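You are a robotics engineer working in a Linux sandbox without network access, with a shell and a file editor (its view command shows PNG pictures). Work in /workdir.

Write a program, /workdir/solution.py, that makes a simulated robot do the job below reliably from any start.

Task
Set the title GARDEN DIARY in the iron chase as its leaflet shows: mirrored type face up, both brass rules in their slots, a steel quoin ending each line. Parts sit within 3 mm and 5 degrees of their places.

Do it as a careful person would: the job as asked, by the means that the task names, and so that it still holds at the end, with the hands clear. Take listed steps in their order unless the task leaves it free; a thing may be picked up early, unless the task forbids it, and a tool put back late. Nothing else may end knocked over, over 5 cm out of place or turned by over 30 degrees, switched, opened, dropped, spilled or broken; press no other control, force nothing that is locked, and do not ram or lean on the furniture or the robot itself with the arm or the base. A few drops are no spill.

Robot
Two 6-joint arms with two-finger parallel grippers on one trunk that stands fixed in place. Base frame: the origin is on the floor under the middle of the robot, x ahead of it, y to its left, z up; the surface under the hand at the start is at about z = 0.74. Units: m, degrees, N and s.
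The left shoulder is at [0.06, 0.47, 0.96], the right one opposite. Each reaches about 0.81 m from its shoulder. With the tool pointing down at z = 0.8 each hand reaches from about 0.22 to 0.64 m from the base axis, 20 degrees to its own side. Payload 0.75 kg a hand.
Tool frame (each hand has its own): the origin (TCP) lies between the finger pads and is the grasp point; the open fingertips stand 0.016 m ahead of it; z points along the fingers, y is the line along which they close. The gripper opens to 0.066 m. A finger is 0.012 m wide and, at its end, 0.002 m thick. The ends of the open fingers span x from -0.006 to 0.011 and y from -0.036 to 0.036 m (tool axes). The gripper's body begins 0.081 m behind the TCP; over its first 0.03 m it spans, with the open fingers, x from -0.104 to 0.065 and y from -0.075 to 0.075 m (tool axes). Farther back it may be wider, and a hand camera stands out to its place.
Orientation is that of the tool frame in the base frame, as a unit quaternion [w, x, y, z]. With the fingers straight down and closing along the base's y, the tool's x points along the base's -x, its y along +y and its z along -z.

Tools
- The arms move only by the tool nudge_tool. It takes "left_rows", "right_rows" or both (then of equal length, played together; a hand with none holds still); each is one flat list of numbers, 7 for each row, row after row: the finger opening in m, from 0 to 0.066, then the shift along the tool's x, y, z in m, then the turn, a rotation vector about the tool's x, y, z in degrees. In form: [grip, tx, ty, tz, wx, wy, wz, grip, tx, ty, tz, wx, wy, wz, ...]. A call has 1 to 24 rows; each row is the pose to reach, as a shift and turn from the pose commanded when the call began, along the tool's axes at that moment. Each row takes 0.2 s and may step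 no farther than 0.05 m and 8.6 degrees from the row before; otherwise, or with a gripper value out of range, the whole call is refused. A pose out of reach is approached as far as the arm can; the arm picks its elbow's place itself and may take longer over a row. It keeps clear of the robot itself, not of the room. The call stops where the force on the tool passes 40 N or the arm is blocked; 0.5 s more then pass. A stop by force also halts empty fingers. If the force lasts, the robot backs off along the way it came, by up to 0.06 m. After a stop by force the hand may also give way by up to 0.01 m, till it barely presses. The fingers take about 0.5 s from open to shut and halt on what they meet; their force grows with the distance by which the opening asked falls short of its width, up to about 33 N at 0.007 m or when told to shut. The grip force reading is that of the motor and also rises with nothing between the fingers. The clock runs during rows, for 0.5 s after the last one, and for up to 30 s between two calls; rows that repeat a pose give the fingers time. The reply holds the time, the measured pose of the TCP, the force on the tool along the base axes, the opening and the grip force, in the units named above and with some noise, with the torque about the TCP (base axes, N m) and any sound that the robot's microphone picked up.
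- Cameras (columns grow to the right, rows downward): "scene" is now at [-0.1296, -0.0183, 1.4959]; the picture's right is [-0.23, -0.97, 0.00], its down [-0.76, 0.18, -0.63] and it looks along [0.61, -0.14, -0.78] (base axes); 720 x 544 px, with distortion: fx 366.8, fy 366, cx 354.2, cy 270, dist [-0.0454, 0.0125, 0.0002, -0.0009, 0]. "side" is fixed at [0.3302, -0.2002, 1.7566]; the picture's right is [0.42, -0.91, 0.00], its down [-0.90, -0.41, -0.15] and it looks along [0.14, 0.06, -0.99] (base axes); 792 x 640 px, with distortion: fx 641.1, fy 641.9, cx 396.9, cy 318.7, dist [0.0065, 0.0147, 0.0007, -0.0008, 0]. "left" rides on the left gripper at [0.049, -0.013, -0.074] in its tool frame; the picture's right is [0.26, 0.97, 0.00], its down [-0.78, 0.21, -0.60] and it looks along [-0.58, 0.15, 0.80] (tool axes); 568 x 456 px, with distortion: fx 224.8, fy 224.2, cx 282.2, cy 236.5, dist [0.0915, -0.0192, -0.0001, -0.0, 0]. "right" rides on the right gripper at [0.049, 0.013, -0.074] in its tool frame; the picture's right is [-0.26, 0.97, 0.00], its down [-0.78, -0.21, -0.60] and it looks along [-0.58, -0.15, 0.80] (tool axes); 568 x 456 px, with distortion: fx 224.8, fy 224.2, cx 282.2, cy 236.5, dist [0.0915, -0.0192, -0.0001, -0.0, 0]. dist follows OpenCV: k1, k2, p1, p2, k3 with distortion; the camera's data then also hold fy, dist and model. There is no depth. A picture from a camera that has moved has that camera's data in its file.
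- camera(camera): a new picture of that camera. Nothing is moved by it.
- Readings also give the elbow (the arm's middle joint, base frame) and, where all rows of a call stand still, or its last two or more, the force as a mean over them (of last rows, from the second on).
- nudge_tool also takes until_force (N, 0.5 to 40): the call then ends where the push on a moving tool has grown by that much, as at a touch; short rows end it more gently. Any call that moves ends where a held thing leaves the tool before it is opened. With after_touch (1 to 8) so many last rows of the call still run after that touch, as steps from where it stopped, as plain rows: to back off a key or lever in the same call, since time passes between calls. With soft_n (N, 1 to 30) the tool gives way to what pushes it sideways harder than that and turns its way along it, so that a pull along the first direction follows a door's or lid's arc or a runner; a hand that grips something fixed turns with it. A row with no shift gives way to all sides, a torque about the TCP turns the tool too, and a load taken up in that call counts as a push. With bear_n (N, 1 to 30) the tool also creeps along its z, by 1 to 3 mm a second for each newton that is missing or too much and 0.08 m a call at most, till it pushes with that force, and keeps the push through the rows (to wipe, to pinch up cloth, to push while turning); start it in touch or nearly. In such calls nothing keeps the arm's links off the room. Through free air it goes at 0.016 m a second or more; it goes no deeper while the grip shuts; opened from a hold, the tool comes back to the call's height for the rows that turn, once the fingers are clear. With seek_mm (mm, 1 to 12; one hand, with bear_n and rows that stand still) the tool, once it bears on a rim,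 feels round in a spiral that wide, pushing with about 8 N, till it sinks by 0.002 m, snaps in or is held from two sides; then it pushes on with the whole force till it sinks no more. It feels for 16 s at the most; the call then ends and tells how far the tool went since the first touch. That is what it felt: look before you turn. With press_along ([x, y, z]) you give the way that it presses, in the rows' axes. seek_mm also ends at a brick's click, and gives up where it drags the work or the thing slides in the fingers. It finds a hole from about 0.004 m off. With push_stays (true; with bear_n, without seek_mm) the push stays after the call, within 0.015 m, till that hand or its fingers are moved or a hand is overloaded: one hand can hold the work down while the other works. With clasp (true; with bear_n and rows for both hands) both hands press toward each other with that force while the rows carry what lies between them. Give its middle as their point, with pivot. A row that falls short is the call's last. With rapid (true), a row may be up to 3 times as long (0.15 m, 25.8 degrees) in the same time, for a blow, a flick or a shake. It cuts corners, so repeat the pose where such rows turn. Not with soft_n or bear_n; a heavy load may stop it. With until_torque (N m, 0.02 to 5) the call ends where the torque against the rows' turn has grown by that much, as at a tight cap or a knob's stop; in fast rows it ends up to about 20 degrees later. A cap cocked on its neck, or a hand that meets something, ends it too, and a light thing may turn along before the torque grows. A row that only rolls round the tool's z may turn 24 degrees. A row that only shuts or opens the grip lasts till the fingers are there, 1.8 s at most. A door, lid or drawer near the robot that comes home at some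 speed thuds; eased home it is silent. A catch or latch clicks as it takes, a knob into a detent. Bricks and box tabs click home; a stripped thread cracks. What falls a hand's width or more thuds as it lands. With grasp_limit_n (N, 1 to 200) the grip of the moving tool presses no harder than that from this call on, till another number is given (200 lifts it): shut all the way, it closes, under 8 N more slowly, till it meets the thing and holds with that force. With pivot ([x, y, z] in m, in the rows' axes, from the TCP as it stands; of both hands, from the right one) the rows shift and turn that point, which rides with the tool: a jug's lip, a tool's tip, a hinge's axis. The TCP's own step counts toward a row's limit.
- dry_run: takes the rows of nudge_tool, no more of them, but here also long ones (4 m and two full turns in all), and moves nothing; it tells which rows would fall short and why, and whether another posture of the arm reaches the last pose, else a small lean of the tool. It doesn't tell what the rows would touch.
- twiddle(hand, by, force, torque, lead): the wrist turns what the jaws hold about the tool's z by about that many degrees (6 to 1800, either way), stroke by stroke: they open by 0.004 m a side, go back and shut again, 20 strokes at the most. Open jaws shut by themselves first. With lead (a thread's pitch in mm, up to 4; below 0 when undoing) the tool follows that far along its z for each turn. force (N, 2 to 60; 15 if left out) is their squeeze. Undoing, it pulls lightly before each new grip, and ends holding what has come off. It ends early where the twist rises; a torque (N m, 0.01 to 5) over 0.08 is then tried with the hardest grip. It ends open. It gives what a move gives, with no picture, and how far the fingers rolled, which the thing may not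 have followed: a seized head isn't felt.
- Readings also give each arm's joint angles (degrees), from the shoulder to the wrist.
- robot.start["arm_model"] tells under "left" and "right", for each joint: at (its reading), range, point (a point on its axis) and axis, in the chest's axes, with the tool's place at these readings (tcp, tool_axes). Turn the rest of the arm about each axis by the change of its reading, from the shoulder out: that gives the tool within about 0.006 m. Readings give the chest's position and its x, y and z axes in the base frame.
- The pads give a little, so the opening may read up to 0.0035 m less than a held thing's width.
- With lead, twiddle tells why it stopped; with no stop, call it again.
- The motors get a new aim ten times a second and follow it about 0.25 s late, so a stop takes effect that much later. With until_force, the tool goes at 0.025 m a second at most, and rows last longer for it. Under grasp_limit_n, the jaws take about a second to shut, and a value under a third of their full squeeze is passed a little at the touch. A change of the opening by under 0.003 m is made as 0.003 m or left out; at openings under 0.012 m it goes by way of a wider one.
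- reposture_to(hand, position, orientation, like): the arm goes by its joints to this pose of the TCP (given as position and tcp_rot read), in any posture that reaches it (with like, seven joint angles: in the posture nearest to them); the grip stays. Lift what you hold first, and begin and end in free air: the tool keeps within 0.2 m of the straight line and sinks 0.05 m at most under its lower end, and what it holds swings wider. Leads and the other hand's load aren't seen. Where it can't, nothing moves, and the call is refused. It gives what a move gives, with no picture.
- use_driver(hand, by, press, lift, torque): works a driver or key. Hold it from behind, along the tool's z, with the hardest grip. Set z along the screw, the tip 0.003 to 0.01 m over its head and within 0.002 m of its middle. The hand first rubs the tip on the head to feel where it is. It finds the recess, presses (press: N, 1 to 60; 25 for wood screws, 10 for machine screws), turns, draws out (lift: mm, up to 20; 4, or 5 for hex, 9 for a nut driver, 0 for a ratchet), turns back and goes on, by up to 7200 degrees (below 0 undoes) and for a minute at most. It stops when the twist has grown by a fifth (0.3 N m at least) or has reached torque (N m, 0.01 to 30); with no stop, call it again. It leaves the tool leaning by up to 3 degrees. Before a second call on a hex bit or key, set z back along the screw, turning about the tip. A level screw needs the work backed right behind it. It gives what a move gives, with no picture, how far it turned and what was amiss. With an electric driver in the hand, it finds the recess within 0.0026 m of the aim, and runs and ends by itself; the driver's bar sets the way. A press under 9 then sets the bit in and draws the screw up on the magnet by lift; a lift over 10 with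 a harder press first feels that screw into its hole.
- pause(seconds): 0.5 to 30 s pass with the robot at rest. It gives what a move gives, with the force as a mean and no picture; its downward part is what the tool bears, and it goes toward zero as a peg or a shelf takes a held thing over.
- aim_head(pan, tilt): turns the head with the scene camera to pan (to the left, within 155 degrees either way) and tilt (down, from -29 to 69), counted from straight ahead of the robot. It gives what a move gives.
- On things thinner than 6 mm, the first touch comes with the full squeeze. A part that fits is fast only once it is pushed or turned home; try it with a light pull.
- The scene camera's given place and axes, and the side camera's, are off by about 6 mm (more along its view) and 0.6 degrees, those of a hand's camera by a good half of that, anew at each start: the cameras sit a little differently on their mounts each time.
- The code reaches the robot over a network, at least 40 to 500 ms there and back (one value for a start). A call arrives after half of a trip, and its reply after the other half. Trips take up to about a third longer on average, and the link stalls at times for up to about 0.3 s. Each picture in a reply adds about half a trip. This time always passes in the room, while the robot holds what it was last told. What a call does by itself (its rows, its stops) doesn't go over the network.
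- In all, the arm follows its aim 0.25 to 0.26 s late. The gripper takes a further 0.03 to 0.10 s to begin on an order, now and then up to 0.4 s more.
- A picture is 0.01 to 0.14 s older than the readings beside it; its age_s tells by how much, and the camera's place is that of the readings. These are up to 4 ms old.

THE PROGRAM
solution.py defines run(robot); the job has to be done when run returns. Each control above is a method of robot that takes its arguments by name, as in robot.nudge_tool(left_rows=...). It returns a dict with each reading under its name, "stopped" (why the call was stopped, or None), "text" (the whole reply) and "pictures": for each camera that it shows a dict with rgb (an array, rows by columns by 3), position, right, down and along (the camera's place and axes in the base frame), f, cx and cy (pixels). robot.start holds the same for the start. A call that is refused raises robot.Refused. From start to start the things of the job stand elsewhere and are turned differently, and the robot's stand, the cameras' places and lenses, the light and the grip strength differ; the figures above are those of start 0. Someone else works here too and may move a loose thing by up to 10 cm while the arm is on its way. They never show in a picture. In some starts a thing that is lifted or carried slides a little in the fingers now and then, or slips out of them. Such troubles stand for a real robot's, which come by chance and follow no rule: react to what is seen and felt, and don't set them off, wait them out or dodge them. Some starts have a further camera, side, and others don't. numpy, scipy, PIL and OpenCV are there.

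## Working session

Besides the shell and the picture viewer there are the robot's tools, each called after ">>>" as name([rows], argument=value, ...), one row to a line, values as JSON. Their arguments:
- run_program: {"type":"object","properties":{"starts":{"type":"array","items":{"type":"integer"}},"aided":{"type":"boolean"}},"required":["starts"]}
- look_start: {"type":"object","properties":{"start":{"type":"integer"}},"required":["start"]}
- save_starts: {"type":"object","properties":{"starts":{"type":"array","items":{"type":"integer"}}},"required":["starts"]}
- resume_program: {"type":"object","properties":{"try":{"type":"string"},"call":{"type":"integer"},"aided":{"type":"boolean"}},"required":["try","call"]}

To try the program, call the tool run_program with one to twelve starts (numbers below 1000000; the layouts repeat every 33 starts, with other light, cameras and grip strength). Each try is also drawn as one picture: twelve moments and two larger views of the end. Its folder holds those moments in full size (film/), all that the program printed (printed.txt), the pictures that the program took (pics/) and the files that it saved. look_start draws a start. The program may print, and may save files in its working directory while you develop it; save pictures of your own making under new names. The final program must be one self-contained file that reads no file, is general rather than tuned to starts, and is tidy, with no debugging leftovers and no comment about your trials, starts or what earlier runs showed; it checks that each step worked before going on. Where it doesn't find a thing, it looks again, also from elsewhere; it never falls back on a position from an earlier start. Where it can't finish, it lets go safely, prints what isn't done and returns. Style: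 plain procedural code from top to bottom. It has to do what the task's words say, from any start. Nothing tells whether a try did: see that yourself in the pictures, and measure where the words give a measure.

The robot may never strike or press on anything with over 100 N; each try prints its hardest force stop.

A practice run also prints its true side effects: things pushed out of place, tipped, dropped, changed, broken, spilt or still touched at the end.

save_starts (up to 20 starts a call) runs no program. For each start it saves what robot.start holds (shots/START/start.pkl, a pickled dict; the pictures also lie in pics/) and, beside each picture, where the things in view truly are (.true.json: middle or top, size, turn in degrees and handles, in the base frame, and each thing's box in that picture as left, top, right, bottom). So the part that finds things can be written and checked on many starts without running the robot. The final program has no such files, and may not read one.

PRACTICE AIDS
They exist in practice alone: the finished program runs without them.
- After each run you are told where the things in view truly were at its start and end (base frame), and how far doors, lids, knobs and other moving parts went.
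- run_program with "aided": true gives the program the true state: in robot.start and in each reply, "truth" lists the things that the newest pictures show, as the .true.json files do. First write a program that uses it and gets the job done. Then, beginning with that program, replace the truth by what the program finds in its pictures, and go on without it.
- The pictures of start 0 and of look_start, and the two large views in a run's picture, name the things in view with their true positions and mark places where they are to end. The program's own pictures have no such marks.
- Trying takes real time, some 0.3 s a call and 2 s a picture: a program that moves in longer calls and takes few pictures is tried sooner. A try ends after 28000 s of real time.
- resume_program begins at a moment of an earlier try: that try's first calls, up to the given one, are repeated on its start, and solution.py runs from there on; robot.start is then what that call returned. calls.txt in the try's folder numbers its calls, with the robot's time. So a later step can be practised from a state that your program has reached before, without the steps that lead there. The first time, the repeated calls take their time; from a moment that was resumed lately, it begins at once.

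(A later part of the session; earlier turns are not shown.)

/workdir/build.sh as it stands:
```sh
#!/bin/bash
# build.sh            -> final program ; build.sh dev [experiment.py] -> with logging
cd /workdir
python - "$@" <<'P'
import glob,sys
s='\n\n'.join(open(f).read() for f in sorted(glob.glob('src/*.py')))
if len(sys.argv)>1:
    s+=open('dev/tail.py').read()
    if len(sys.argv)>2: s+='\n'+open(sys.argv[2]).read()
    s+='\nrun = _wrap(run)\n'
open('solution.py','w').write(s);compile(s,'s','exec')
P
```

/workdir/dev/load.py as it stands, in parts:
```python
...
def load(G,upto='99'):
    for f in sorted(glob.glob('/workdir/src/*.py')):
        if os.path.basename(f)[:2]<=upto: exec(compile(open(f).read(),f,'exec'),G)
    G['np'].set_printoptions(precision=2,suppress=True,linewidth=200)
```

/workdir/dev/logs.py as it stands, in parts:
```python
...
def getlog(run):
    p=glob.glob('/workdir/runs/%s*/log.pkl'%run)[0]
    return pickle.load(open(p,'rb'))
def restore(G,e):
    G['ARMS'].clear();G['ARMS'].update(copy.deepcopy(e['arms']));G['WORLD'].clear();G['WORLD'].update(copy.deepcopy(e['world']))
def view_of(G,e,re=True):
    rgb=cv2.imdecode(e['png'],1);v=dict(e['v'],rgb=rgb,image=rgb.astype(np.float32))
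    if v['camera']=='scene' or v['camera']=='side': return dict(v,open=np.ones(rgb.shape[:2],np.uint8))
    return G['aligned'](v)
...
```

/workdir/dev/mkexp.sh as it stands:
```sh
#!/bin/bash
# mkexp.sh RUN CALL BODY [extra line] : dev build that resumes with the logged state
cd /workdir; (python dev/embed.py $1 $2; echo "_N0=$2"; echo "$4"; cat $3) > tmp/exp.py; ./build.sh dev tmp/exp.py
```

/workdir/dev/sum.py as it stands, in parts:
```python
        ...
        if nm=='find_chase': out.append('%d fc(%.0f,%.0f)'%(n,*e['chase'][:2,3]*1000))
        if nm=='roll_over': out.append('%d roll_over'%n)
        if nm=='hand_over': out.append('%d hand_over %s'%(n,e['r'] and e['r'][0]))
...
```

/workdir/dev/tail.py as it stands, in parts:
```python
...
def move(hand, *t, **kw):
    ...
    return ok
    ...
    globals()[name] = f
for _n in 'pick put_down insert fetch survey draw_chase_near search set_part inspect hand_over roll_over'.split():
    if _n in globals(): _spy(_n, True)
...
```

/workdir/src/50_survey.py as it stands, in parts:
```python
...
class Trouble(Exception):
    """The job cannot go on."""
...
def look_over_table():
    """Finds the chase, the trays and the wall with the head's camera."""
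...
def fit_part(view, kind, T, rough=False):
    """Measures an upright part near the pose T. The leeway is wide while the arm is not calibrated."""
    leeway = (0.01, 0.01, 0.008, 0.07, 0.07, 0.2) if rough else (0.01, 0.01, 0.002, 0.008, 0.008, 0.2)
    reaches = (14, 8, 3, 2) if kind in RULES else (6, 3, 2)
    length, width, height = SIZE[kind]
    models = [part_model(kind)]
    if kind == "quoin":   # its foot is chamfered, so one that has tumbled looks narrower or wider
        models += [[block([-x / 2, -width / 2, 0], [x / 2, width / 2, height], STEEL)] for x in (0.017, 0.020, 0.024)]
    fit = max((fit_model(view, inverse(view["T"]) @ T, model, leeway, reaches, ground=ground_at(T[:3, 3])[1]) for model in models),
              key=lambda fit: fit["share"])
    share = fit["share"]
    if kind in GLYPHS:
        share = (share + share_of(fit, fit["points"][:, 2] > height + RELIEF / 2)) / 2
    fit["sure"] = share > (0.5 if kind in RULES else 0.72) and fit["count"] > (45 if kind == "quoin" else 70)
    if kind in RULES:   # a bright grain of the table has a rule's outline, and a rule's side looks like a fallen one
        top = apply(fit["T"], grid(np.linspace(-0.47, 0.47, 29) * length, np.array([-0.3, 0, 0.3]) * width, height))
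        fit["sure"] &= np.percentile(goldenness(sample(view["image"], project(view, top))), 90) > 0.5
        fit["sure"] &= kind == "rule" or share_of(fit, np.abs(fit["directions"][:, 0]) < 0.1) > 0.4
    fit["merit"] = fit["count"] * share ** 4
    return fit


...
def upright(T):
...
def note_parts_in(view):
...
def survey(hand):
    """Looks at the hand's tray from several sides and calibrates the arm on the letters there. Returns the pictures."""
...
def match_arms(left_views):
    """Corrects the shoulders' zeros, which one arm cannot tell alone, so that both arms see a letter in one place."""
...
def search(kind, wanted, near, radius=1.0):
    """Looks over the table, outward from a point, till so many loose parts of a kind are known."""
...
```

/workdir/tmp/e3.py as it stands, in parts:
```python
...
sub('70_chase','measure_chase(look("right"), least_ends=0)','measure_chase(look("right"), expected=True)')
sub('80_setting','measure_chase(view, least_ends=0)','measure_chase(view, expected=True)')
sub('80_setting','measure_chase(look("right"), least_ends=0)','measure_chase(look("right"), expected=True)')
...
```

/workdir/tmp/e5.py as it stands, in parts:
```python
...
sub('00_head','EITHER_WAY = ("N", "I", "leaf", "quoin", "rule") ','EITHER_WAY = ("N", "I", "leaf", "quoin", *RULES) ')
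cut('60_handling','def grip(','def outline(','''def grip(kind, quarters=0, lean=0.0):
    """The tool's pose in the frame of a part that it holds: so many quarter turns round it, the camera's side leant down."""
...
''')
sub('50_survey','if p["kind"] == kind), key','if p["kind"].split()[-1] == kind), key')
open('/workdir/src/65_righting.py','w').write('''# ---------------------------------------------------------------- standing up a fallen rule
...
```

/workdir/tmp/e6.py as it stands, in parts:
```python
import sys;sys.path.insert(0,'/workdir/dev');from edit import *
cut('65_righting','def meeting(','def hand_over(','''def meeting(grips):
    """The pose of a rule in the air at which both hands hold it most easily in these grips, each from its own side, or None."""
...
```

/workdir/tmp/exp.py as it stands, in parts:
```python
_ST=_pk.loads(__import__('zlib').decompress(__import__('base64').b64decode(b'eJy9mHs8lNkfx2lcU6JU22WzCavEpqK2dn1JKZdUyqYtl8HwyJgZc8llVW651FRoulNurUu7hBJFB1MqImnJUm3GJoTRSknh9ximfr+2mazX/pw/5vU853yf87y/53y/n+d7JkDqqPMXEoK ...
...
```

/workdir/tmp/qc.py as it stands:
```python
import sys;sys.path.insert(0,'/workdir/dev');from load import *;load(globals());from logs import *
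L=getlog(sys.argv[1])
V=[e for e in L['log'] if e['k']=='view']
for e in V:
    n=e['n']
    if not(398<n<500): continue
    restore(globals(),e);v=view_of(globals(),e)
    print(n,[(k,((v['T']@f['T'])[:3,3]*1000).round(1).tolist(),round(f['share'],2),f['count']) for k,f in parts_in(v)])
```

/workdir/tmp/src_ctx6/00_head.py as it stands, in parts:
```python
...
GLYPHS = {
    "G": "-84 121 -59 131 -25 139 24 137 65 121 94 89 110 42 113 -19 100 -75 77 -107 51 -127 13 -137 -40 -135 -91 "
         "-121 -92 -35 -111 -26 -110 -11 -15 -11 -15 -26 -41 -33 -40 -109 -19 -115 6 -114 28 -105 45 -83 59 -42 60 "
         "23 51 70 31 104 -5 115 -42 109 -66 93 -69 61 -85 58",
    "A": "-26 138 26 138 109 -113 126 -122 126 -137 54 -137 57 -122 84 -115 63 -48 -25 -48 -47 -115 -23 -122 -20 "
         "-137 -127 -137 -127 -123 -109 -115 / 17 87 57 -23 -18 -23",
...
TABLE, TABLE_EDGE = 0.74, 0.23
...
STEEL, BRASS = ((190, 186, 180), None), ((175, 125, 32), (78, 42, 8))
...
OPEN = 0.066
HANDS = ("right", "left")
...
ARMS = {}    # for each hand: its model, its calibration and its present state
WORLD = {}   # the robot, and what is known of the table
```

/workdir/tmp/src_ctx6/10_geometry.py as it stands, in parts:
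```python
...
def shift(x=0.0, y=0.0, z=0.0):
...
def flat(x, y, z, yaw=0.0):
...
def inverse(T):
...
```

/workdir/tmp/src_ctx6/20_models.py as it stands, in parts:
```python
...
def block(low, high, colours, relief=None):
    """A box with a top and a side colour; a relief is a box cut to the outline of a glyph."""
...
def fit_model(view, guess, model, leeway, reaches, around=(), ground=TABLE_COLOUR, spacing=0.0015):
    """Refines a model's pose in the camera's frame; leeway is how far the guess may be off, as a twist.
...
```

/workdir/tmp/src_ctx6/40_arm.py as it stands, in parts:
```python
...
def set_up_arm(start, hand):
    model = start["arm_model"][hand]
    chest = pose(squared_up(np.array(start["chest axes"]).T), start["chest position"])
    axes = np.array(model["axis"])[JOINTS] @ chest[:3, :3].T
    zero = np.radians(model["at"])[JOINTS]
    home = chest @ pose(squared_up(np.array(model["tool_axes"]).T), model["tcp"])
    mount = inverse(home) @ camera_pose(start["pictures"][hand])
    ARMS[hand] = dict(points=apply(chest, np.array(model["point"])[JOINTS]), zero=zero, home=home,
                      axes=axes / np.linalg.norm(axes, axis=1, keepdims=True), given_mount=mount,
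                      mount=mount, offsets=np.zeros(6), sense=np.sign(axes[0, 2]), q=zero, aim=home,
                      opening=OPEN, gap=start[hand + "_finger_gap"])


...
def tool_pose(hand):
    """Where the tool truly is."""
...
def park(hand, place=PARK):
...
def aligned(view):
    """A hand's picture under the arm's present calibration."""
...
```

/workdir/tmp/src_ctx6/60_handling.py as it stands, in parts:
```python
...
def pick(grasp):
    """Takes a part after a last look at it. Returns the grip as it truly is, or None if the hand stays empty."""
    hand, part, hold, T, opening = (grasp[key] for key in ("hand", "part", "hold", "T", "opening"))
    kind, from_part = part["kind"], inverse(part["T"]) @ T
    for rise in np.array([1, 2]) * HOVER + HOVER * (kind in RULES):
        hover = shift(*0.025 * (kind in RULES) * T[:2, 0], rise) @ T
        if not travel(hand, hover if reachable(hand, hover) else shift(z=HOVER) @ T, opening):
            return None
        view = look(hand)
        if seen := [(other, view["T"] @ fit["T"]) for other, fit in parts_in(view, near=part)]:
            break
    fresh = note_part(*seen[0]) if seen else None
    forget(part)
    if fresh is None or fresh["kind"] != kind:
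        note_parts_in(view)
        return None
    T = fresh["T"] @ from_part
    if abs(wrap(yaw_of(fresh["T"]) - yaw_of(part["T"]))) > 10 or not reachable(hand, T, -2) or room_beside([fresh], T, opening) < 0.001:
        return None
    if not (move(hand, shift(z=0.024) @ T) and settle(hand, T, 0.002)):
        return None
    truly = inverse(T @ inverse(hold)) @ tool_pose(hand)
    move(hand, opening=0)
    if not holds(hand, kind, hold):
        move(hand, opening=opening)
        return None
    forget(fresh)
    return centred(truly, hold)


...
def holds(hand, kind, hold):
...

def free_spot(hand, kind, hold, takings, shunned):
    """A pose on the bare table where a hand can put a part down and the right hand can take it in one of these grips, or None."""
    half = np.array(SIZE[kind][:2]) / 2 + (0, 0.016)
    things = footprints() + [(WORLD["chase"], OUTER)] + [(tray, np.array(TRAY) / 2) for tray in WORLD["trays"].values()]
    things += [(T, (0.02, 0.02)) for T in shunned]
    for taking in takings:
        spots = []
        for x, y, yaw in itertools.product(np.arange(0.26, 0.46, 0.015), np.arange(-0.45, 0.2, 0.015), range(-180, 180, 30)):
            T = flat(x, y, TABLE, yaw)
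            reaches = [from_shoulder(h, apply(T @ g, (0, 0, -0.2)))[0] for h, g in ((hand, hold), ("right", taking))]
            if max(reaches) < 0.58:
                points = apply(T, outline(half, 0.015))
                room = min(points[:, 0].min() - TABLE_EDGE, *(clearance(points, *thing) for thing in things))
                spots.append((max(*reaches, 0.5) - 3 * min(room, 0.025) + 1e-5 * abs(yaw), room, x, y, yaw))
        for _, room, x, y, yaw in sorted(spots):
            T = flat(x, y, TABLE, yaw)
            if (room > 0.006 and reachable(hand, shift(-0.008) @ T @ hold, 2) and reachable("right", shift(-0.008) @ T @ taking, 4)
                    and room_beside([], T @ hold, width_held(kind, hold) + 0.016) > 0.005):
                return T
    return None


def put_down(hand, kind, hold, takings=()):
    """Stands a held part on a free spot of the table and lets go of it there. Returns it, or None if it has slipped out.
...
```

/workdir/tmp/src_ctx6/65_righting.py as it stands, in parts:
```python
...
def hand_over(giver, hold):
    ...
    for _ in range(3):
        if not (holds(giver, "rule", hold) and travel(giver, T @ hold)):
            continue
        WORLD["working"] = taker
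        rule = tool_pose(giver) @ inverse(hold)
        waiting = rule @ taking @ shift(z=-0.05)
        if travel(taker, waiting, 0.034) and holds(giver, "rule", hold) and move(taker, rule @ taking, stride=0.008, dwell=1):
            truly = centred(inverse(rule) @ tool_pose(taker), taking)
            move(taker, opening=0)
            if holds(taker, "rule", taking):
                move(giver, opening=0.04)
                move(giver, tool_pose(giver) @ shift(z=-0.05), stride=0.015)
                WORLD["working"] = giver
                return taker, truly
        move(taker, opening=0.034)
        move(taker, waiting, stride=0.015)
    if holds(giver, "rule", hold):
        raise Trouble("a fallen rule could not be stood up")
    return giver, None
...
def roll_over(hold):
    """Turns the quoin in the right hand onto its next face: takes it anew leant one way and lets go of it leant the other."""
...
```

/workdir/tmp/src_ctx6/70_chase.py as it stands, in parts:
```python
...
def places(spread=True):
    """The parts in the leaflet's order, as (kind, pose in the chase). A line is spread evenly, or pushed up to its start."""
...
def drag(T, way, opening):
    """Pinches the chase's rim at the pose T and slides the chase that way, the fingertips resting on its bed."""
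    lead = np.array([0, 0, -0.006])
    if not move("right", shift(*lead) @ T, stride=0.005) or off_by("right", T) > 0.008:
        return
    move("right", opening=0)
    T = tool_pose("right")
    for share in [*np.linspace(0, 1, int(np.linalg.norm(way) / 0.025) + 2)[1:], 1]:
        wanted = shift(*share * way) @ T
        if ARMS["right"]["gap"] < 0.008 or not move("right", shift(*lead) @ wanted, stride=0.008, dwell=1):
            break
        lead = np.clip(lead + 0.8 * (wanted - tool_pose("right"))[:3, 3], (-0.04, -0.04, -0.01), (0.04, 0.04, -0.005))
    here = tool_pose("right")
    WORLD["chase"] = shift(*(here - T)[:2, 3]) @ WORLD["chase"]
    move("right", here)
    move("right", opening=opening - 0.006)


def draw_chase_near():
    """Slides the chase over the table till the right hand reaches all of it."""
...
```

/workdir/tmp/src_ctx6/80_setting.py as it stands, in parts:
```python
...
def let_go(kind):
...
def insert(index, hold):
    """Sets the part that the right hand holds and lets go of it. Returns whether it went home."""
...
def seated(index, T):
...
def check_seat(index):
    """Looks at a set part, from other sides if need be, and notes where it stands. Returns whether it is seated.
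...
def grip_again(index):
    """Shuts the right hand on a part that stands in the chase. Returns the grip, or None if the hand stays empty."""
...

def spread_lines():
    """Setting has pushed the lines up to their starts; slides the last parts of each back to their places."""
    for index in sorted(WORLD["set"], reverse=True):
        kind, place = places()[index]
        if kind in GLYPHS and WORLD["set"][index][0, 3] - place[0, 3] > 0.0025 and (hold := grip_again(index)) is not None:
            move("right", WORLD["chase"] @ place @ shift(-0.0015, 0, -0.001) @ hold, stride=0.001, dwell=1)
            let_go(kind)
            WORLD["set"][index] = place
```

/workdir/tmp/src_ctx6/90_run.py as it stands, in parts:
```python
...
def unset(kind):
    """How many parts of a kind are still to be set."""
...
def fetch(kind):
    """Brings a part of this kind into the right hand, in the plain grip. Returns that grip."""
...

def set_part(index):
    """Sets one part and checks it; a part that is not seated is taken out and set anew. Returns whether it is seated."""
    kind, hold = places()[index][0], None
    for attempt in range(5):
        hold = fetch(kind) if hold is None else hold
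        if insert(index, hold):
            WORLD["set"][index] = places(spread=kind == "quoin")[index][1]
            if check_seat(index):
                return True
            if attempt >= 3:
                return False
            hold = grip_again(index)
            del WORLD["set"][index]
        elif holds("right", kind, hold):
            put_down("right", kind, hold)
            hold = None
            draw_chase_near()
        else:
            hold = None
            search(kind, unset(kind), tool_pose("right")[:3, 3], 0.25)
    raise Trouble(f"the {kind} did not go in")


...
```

```bash
cd /workdir && export OPENBLAS_NUM_THREADS=1 && cat > tmp/qd.py <<'E'
import sys;sys.path.insert(0,'/workdir/dev');from load import *;load(globals());from logs import *
L=getlog('028')
V={e['n']:e for e in L['log'] if e['k']=='view'}
W=(15,15.5,16,16.5,17,18,19,20,21,22,23,24)
print(W)
for n in (399,414,416,418,420,423,425,428,431,434,436,439,441,457,468,470,472,474,477,481,497,499):
    e=V[n];restore(globals(),e);v=view_of(globals(),e)
    p=(0.3524,-0.0906) if 413<n<460 else (0.3245,-0.2995)
    if n==457: p=(.3494,-.0862)
    T=flat(*p,TABLE,0)
    out=[]
    for x in W:
        x/=1000
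        f=fit_model(v,inverse(v['T'])@T,[block([-x/2,-0.016,0],[x/2,0.016,0.021],STEEL)],(0.01, 0.01, 0.002, 0.008, 0.008, 0.2),(6,3,2))
        out.append('%3.0f/%-3d'%(100*f['share'],f['count']))
    print(n,*out)
E
python3 tmp/qd.py
```

```text
(15, 15.5, 16, 16.5, 17, 18, 19, 20, 21, 22, 23, 24)
399  64/42   64/42   64/42   65/44   65/44   66/46   67/47   68/49   95/70  100/74   68/52   67/52 
414  66/42   66/42   72/46   88/58  100/65   88/59   63/42   64/44   45/32   65/46   90/66   95/71 
416  34/22   98/64   74/48   69/46   69/46   70/48   68/47   68/48   68/50   67/49   95/71   83/64 
418  67/47   69/48   70/50   71/52   69/51   68/53   66/53   65/57   77/72   51/48   50/48   51/49 
420  60/45   62/45   62/45   64/47   64/47   64/48   61/46   65/50   81/65   57/46   59/48   43/35 
423  68/50   68/51   72/54   72/56   66/52   58/49   67/58   79/75   84/103  62/77   58/73   57/73 
425  67/45   67/45   67/45   68/47   68/47   68/48   66/47   93/68   74/57   50/51   45/38   33/27 
428  53/38   52/37   53/37   54/39   54/39   53/39   62/48   89/73   73/60   56/45   57/46   57/46 
431  67/42   65/41   65/41   66/43   66/43   61/41   66/45   69/48   79/56   97/69   93/69   79/60 
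434  49/32   49/32   49/32   39/26   46/31   75/52   74/51   53/38   41/30   35/26   44/33   45/35 
436  55/36   56/37   56/37   57/39   56/38   61/43   74/52   62/45   57/42   44/33   44/34   43/34 
439  65/47   69/50   72/53   72/55   43/37   73/85   72/85   73/67   83/100  72/88   73/90   71/90 
441  68/45   68/44   68/44   69/46   69/46   70/48   70/48   69/49   96/71  100/73   65/49   63/49 
457  67/43   67/43   67/43   32/21   62/41   63/43   63/43   64/45   65/47   65/47   66/49   95/72 
468  67/44   98/65  100/66  100/68   68/46   63/44   60/42   60/43   58/43   57/42   27/21   29/23 
470  68/46   99/67  100/68   99/69   70/49   64/46   58/42   58/43   57/43   57/43   55/43   29/23 
472  77/86   79/88   97/108  96/110  77/87   75/87   74/86   73/87   72/87   71/86   71/87   26/22 
474  80/92   98/114 100/115  95/111  79/92   75/91   74/90   75/91   73/91   73/91   70/88   54/45 
477  65/47   97/70   97/71   96/71   64/47   61/47   60/46   60/47   59/47   59/47   58/47   57/47 
481  69/46   99/66   99/66   99/68   94/65   66/47   59/42   60/44   59/44   56/42   57/44   56/44 
497  66/44   91/61   97/65   99/68   89/62   65/46   63/45   63/46   61/46   60/45   60/46   58/46 
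499  79/54   97/67   99/69   99/71   76/54   68/50   65/48   64/49   58/45   29/22   29/23   61/50 
```

```bash
cd /workdir && export OPENBLAS_NUM_THREADS=1 && python3 - <<'E'
import sys;sys.path.insert(0,'/workdir/dev');from edit import *
sub('50_survey','(0.017, 0.020, 0.024)]','(0.016, 0.0186, 0.02, 0.021, 0.0235)]')
E
./build.sh dev; python3 tmp/qc.py 028 | sed 's/np.float64//g' | cut -c1-150; cat tmp/fp.py
```

```text
399 [('quoin', [325.7, -299.9, 739.1], (1.0), 74)]
404 []
406 []
408 []
414 [('quoin', [351.0, -90.2, 741.4], (0.93), 68)]
416 [('quoin', [352.4, -90.3, 739.5], (0.96), 72)]
418 [('quoin', [352.2, -91.1, 737.4], (0.77), 72), ('quoin', [527.4, 52.3, 745.7], (0.97), 68)]
420 [('quoin', [352.2, -91.0, 738.6], (0.81), 65)]
423 [('quoin', [352.3, -91.3, 737.1], (0.84), 103)]
425 [('quoin', [528.9, 53.9, 743.9], (0.97), 70), ('quoin', [352.0, -90.9, 740.0], (0.93), 68)]
428 [('quoin', [532.8, 57.2, 743.0], (1.0), 77), ('quoin', [356.9, -91.8, 739.4], (0.88), 68)]
431 [('quoin', [352.4, -90.6, 740.0], (0.97), 69)]
434 [('quoin', [352.3, -90.4, 739.2], (0.77), 53)]
436 [('quoin', [352.6, -90.7, 739.4], (0.74), 52)]
439 [('quoin', [352.4, -91.1, 737.8], (0.82), 99), ('quoin', [527.8, 52.1, 745.6], (0.97), 68)]
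441 [('quoin', [351.7, -91.1, 739.2], (1.0), 73)]
447 []
449 []
451 []
457 [('quoin', [349.1, -86.2, 741.2], (0.95), 70)]
459 [('quoin', [349.4, -86.2, 741.0], (0.95), 71)]
468 [('quoin', [324.2, -299.6, 739.8], (1.0), 66)]
470 [('quoin', [324.0, -300.0, 739.7], (1.0), 68)]
472 []
474 [('quoin', [324.4, -299.8, 739.2], (0.97), 111)]
477 [('quoin', [323.6, -299.9, 739.2], (0.97), 71)]
479 []
481 [('quoin', [324.2, -299.7, 740.0], (0.99), 66)]
483 [('quoin', [526.7, 51.9, 746.1], (0.97), 68)]
485 []
487 []
489 [('quoin', [323.6, -299.1, 739.3], (0.96), 49)]
491 []
493 []
495 []
497 [('quoin', [323.8, -300.0, 740.1], (0.97), 65)]
499 [('quoin', [325.0, -299.2, 738.7], (0.99), 69)]
# what note_parts_in would note in all views of runs: rules and quoins away from any that were picked
import sys;sys.path.insert(0,'/workdir/dev');from load import *;load(globals());from logs import *
def P(T): return '(%.0f,%.0f,%.0f|%.0f)'%(*T[:3,3]*1000,yaw_of(T))
for r in sorted(os.path.basename(x) for x in glob.glob('runs/02[34]*')):
    L=getlog(r)['log'];e=[e for e in L if e['k']=='in' and e['name']=='set_part']
    if not e: continue
    lo=e[0]['world']['loose'];tr=e[0]['world']['trays']
    print(r[9:],len(lo),[(p['kind'],P(p['T']),round(p['merit'])) for p in lo if not any(within(t,np.array(TRAY)/2,p['T'][:3,3]) for t in tr.values())],'missing',[k for k in set(k for k,_ in places()) if sum(p['kind']==k for p in lo)<sum(q==k for q,_ in places())],'extra',[k for k in set(k for k,_ in places()) if sum(p['kind']==k for p in lo)>sum(q==k for q,_ in places())])
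```

```bash
cd /workdir && export OPENBLAS_NUM_THREADS=1 && python3 - <<'E'
import sys;sys.path.insert(0,'/workdir/dev');from edit import *
sub('40_arm','''opening=OPEN, gap=start[hand + "_finger_gap"])''','''opening=OPEN, gap=start[hand + "_finger_gap"], load=None)''')
sub('60_handling','''    move(hand, opening=0)
    if not holds(hand, kind, hold):
        move(hand, opening=opening)
''','''    if not shut_on(hand, kind, hold):
        move(hand, opening=opening)
''')
sub('60_handling','''def free_spot(''','''def shut_on(hand, kind, hold):
    """Shuts the fingers. Returns whether they hold the part."""
    move(hand, opening=0)
    ARMS[hand]["load"] = kind, hold
    return holds(hand, kind, hold)


def free_spot(''')
sub('65_righting','''            move(taker, opening=0)
            if holds(taker, "rule", taking):
''','''            if shut_on(taker, "rule", taking):
''')
sub('80_setting','''            move("right", opening=0)
            if holds("right", kind, hold):
                return hold
''','''            if shut_on("right", kind, hold):
                return hold
''')
cut('80_setting','\n\ndef spread_lines',None,'')
cut('90_run','def set_part(',None,'''def set_part(index, hold=None):
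    """Sets one part, which may be in the hand already, and checks it; if it is not seated it is taken out and set anew."""
    kind = places()[index][0]
    for attempt in range(5):
        hold = fetch(kind) if hold is None else hold
        if insert(index, hold):
            WORLD["set"][index] = places(spread=kind == "quoin")[index][1]
            if check_seat(index) or attempt >= 3:
                return
            hold = grip_again(index)
            del WORLD["set"][index]
        elif holds("right", kind, hold):
            put_down("right", kind, hold)
            hold = None
            draw_chase_near()
        else:
            hold = None
            search(kind, unset(kind), tool_pose("right")[:3, 3], 0.25)
    raise Trouble(f"the {kind} did not go in")


def mend(index):
    """Slides and presses a set type to its place; a rule or a quoin is taken out and set anew."""
    (kind, place), hold = places()[index], grip_again(index)
    if kind in GLYPHS and hold is not None:
        move("right", WORLD["chase"] @ place @ shift(-0.0015, 0, -0.001) @ hold, stride=0.001, dwell=1)
        let_go(kind)
        WORLD["set"][index] = place
    else:
        del WORLD["set"][index]
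        set_part(index, hold)


def go_over_work():
    """Looks at all set parts once more and mends those that are off. Returns those that are still not seen seated.

    Setting has pushed the lines up to their starts, so their last types may have to be slid back."""
    off = [index for index, (kind, place) in enumerate(places())
           if not check_seat(index) or (kind in GLYPHS and WORLD["set"][index][0, 3] - place[0, 3] > 0.0025)]
    for index in reversed(off):
        mend(index)
    return [index for index in off if not check_seat(index)]


def prepare():
    """Finds the things, calibrates the arms and brings the chase into reach."""
    for hand in HANDS:
        park(hand)
    look_over_table()
    left_views, right_views = survey("left"), survey("right")
    match_arms(left_views)
    for view in left_views + right_views:
        note_parts_in(aligned(view))
    draw_chase_near()


def clear_hands():
    """Puts down what a hand still holds, on a free spot or else right under it, and takes both hands away."""
    for hand, arm in ARMS.items():
        if arm["opening"] == 0 and arm["load"] and holds(hand, *arm["load"]):
            kind, hold = arm["load"]
            try:
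                put_down(hand, kind, hold)
            except Trouble:
                move(hand, upright(tool_pose(hand) @ inverse(hold)) @ hold, stride=0.008)
        if arm["opening"] == 0:
            move(hand, opening=arm["gap"] + 0.01)
    for hand in HANDS:
        park(hand)


def run(robot):
    WORLD.update(robot=robot, working=None, trays={}, loose=[], set={})
    for hand in HANDS:
        set_up_arm(robot.start, hand)
    try:
        prepare()
        for index in range(len(places())):
            set_part(index)
        undone = go_over_work()
    except (Trouble, robot.Refused) as trouble:
        print(f"Stopped before the last check: {trouble}")
        undone = [index for index in range(len(places())) if index not in WORLD["set"]]
    clear_hands()
    if undone:
        print("Not set, or not seen seated:", ", ".join(f"{places()[index][0]} (part {index + 1})" for index in undone))
    else:
        print("All parts are set.")
''')
E
cat build.sh; sed -i "s/set_part inspect hand_over/set_part go_over_work mend hand_over/" dev/tail.py; sed -i "s/        if nm=='roll_over'/        if nm=='mend': out.append('%d mend%d'%(n,e['a'][0]))\n        if nm=='roll_over'/" dev/sum.py; cat dev/embed.py; cat > tmp/roll_body.py <<'E'
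def run(robot):
    ARMS.update(_ST['arms']); WORLD.update(_ST['world']); WORLD.update(robot=robot)
    for a in ARMS.values(): a['load'] = None
    hold = fetch('quoin')
    roll_over(hold)
    set_part(15)
    hold = fetch('quoin')
    put_down('right', 'quoin', hold)
    set_part(16)
    print(go_over_work())
    for i in (15, 13, 3): mend(i); print(check_seat(i))
    clear_hands()
E
dev/mkexp.sh 024_start182 376 tmp/roll_body.py
```

```text
#!/bin/bash
# build.sh            -> final program ; build.sh dev [experiment.py] -> with logging
cd /workdir
python - "$@" <<'P'
import glob,sys
s='\n\n'.join(open(f).read() for f in sorted(glob.glob('src/*.py')))
if len(sys.argv)>1:
    s+=open('dev/tail.py').read()
    if len(sys.argv)>2: s+='\n'+open(sys.argv[2]).read()
    s+='\nrun = _wrap(run)\n'
open('solution.py','w').write(s);compile(s,'s','exec')
P
# usage: embed.py RUN [index|end] -> prints python code that restores ARMS/WORLD state
import sys,pickle,base64,zlib;sys.path.insert(0,'/workdir/dev');from logs import *
L=getlog(sys.argv[1]);w=sys.argv[2] if len(sys.argv)>2 else 'end'
if w=='end': st=L['end']
else: st=[e for e in L['log'] if 'arms' in e and e['n']<=int(w)][-1]
print("_ST=_pk.loads(__import__('zlib').decompress(__import__('base64').b64decode(%r)))"%base64.b64encode(zlib.compress(pickle.dumps(dict(arms=st['arms'],world=st['world'])))))
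```

>>> resume_program(try="024_start182", call=376)

```text
start 182: the program ran to its end; ended at 1205 s after 270 calls; force stops 0; side effects: none; picture: runs/029_start182/film.png
truly, at the start (base frame, m): iron chase middle [0.466, -0.163, 0.748], turned -91.0 degrees; letter g type middle [0.522, 0.107, 0.756], turned -90.0 degrees; letter a type middle [0.408, -0.366, 0.756], turned -77.0 degrees; letter r type middle [0.594, 0.059, 0.756], turned -92.0 degrees; letter d type middle [0.49, -0.395, 0.756], turned -66.0 degrees; letter e type middle [0.45, 0.155, 0.756], turned -82.0 degrees; letter n type middle [0.361, -0.439, 0.756], turned -72.0 degrees; leaf ornament middle [0.379, -0.49, 0.756], turned -78.0 degrees; letter d type middle [0.459, 0.048, 0.756], turned -86.0 degrees; letter i type middle [0.472, -0.344, 0.756], turned -67.0 degrees; letter a type middle [0.518, 0.161, 0.756], turned -84.0 degrees; letter r type middle [0.443, -0.468, 0.756], turned -73.0 degrees; letter y type middle [0.454, 0.101, 0.756], turned -85.0 degrees; leaf ornament middle [0.426, -0.417, 0.756], turned -73.0 degrees; brass rule middle [0.48, -0.508, 0.756], turned 19.0 degrees; steel quoin middle [0.527, 0.053, 0.755], turned -89.0 degrees
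truly, at the end (base frame, m): iron chase middle [0.467, -0.162, 0.748], turned -91.0 degrees; letter g type middle [0.493, -0.233, 0.758], turned -91.0 degrees; letter a type middle [0.494, -0.207, 0.758], turned -91.0 degrees; letter r type middle [0.44, -0.15, 0.758], turned -91.0 degrees; letter d type middle [0.495, -0.159, 0.758], turned -91.0 degrees; letter e type middle [0.495, -0.138, 0.758], turned -91.0 degrees; letter n type middle [0.495, -0.116, 0.758], turned -91.0 degrees; leaf ornament middle [0.438, -0.235, 0.758], turned -91.0 degrees; letter d type middle [0.438, -0.215, 0.758], turned -91.0 degrees; letter i type middle [0.439, -0.197, 0.758], turned -91.0 degrees; letter a type middle [0.439, -0.177, 0.758], turned -91.0 degrees; letter r type middle [0.494, -0.183, 0.758], turned -91.0 degrees; letter y type middle [0.44, -0.13, 0.758], turned -91.0 degrees; leaf ornament middle [0.441, -0.11, 0.758], turned -91.0 degrees; brass rule middle [0.53, -0.163, 0.758], turned 89.0 degrees; steel quoin middle [0.441, -0.091, 0.757], turned -91.0 degrees
[]
True
True
True
calls 646 pics 63 real 411 cpu 25
```

```bash
cd /workdir && export OPENBLAS_NUM_THREADS=1 && python3 dev/sum.py 029; python3 dev/tr.py 029 376 700 | grep -E "ridged|roll_over|set_part|mend|go_over" | cut -c1-100; python3 dev/endv.py 029; cat dev/endv.py
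```

```text
029_start182 398 roll_over; 422 roll_over; 449 roll_over; 475 roll_over; 574 mend12; 581 mend10; 591 mend5; 613 mend15; 635 mend13; 643 mend3
383 < ridged True
383 > roll_over (3.4,0.0,30.0|0.0 ln179.6)
398 < roll_over None
398 > set_part 15
409 < ridged False
409 > roll_over (2.9,0.0,28.6|0.0 ln179.8)
422 < roll_over None
433 < ridged False
433 > roll_over (4.1,0.0,29.7|0.0 ln180.0)
449 < roll_over None
460 < ridged False
460 > roll_over (4.1,0.0,29.1|0.0 ln180.0)
475 < roll_over None
482 < ridged True
493 < set_part None
511 < ridged True
515 > set_part 16
522 < ridged True
533 < set_part None
533 > go_over_work
567 > mend 12
574 < mend None
574 > mend 10
581 < mend None
581 > mend 5
591 < mend None
596 < go_over_work []
596 > mend 15
602 > set_part 15 (3.9,0.0,28.8|0.0 ln179.8)
613 < set_part None
613 < mend None
614 > mend 13
621 > set_part 13 (6.0,0.0,29.3|0.0 ln179.9)
635 < set_part None
635 < mend None
636 > mend 3
643 < mend None
# endv.py RUN... : rectified chase from the last slant views (rules 13, 14) of each run
import sys;sys.path.insert(0,'/workdir/dev');from load import *;load(globals(),'99');from logs import *
ims=[]
for r in sorted(x for a in sys.argv[1:] for x in glob.glob('/workdir/runs/%s*'%a)):
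    r=os.path.basename(r);L=getlog(r)['log'];last={};v=None
    for e in L:
        if e['k']=='view': v=e
        if e['k']=='out' and e['name']=='measure_seat': last[e['a'][1]]=(v,e['chase'])
    for i in (13,14):
        if i not in last: ims.append(np.zeros((300,375,3),np.uint8));continue
        e,C=last[i];im=cv2.imdecode(e['png'],1)[:,:,::-1]
        P=project(e['v'],apply(inverse(e['v']['T'])@C,outline(OUTER)+[0,0,0.02]));x0,y0=np.clip(P.min(0)-8,0,None).astype(int);x1,y1=(P.max(0)+8).astype(int)
        c=im[y0:y1,x0:x1];f=min(375/c.shape[1],300/c.shape[0]);c=cv2.resize(c,None,fx=f,fy=f,interpolation=cv2.INTER_CUBIC)[:300,:375]
        o=np.zeros((300,375,3),np.uint8);o[:c.shape[0],:c.shape[1]]=c;cv2.putText(o,'%s r%d'%(r[9:],i),(5,20),0,.6,(0,255,0),2);ims.append(o)
while len(ims)%4: ims.append(ims[0]*0)
cv2.imwrite('/workdir/tmp/a.png',np.vstack([np.hstack(ims[k:k+4]) for k in range(0,len(ims),4)]))
```

View /workdir/tmp/a.png

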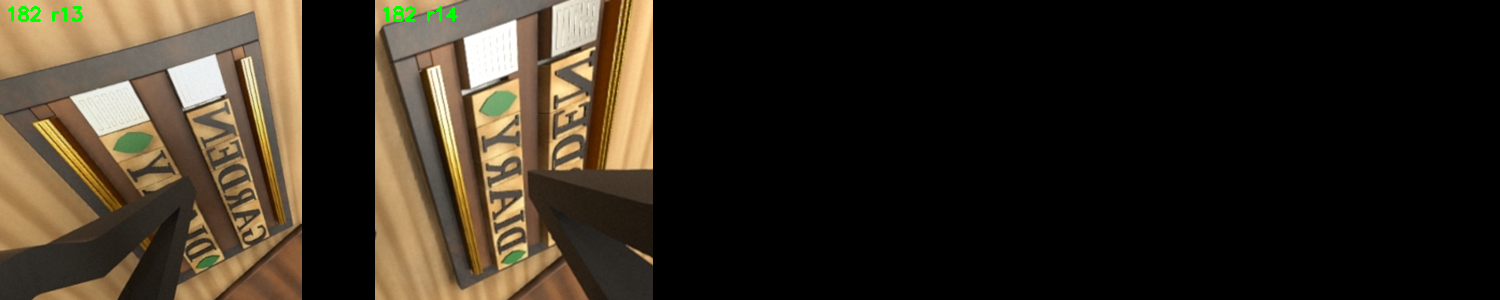

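```bash
cd /workdir && ./build.sh dev
```

```text
(no output)
```

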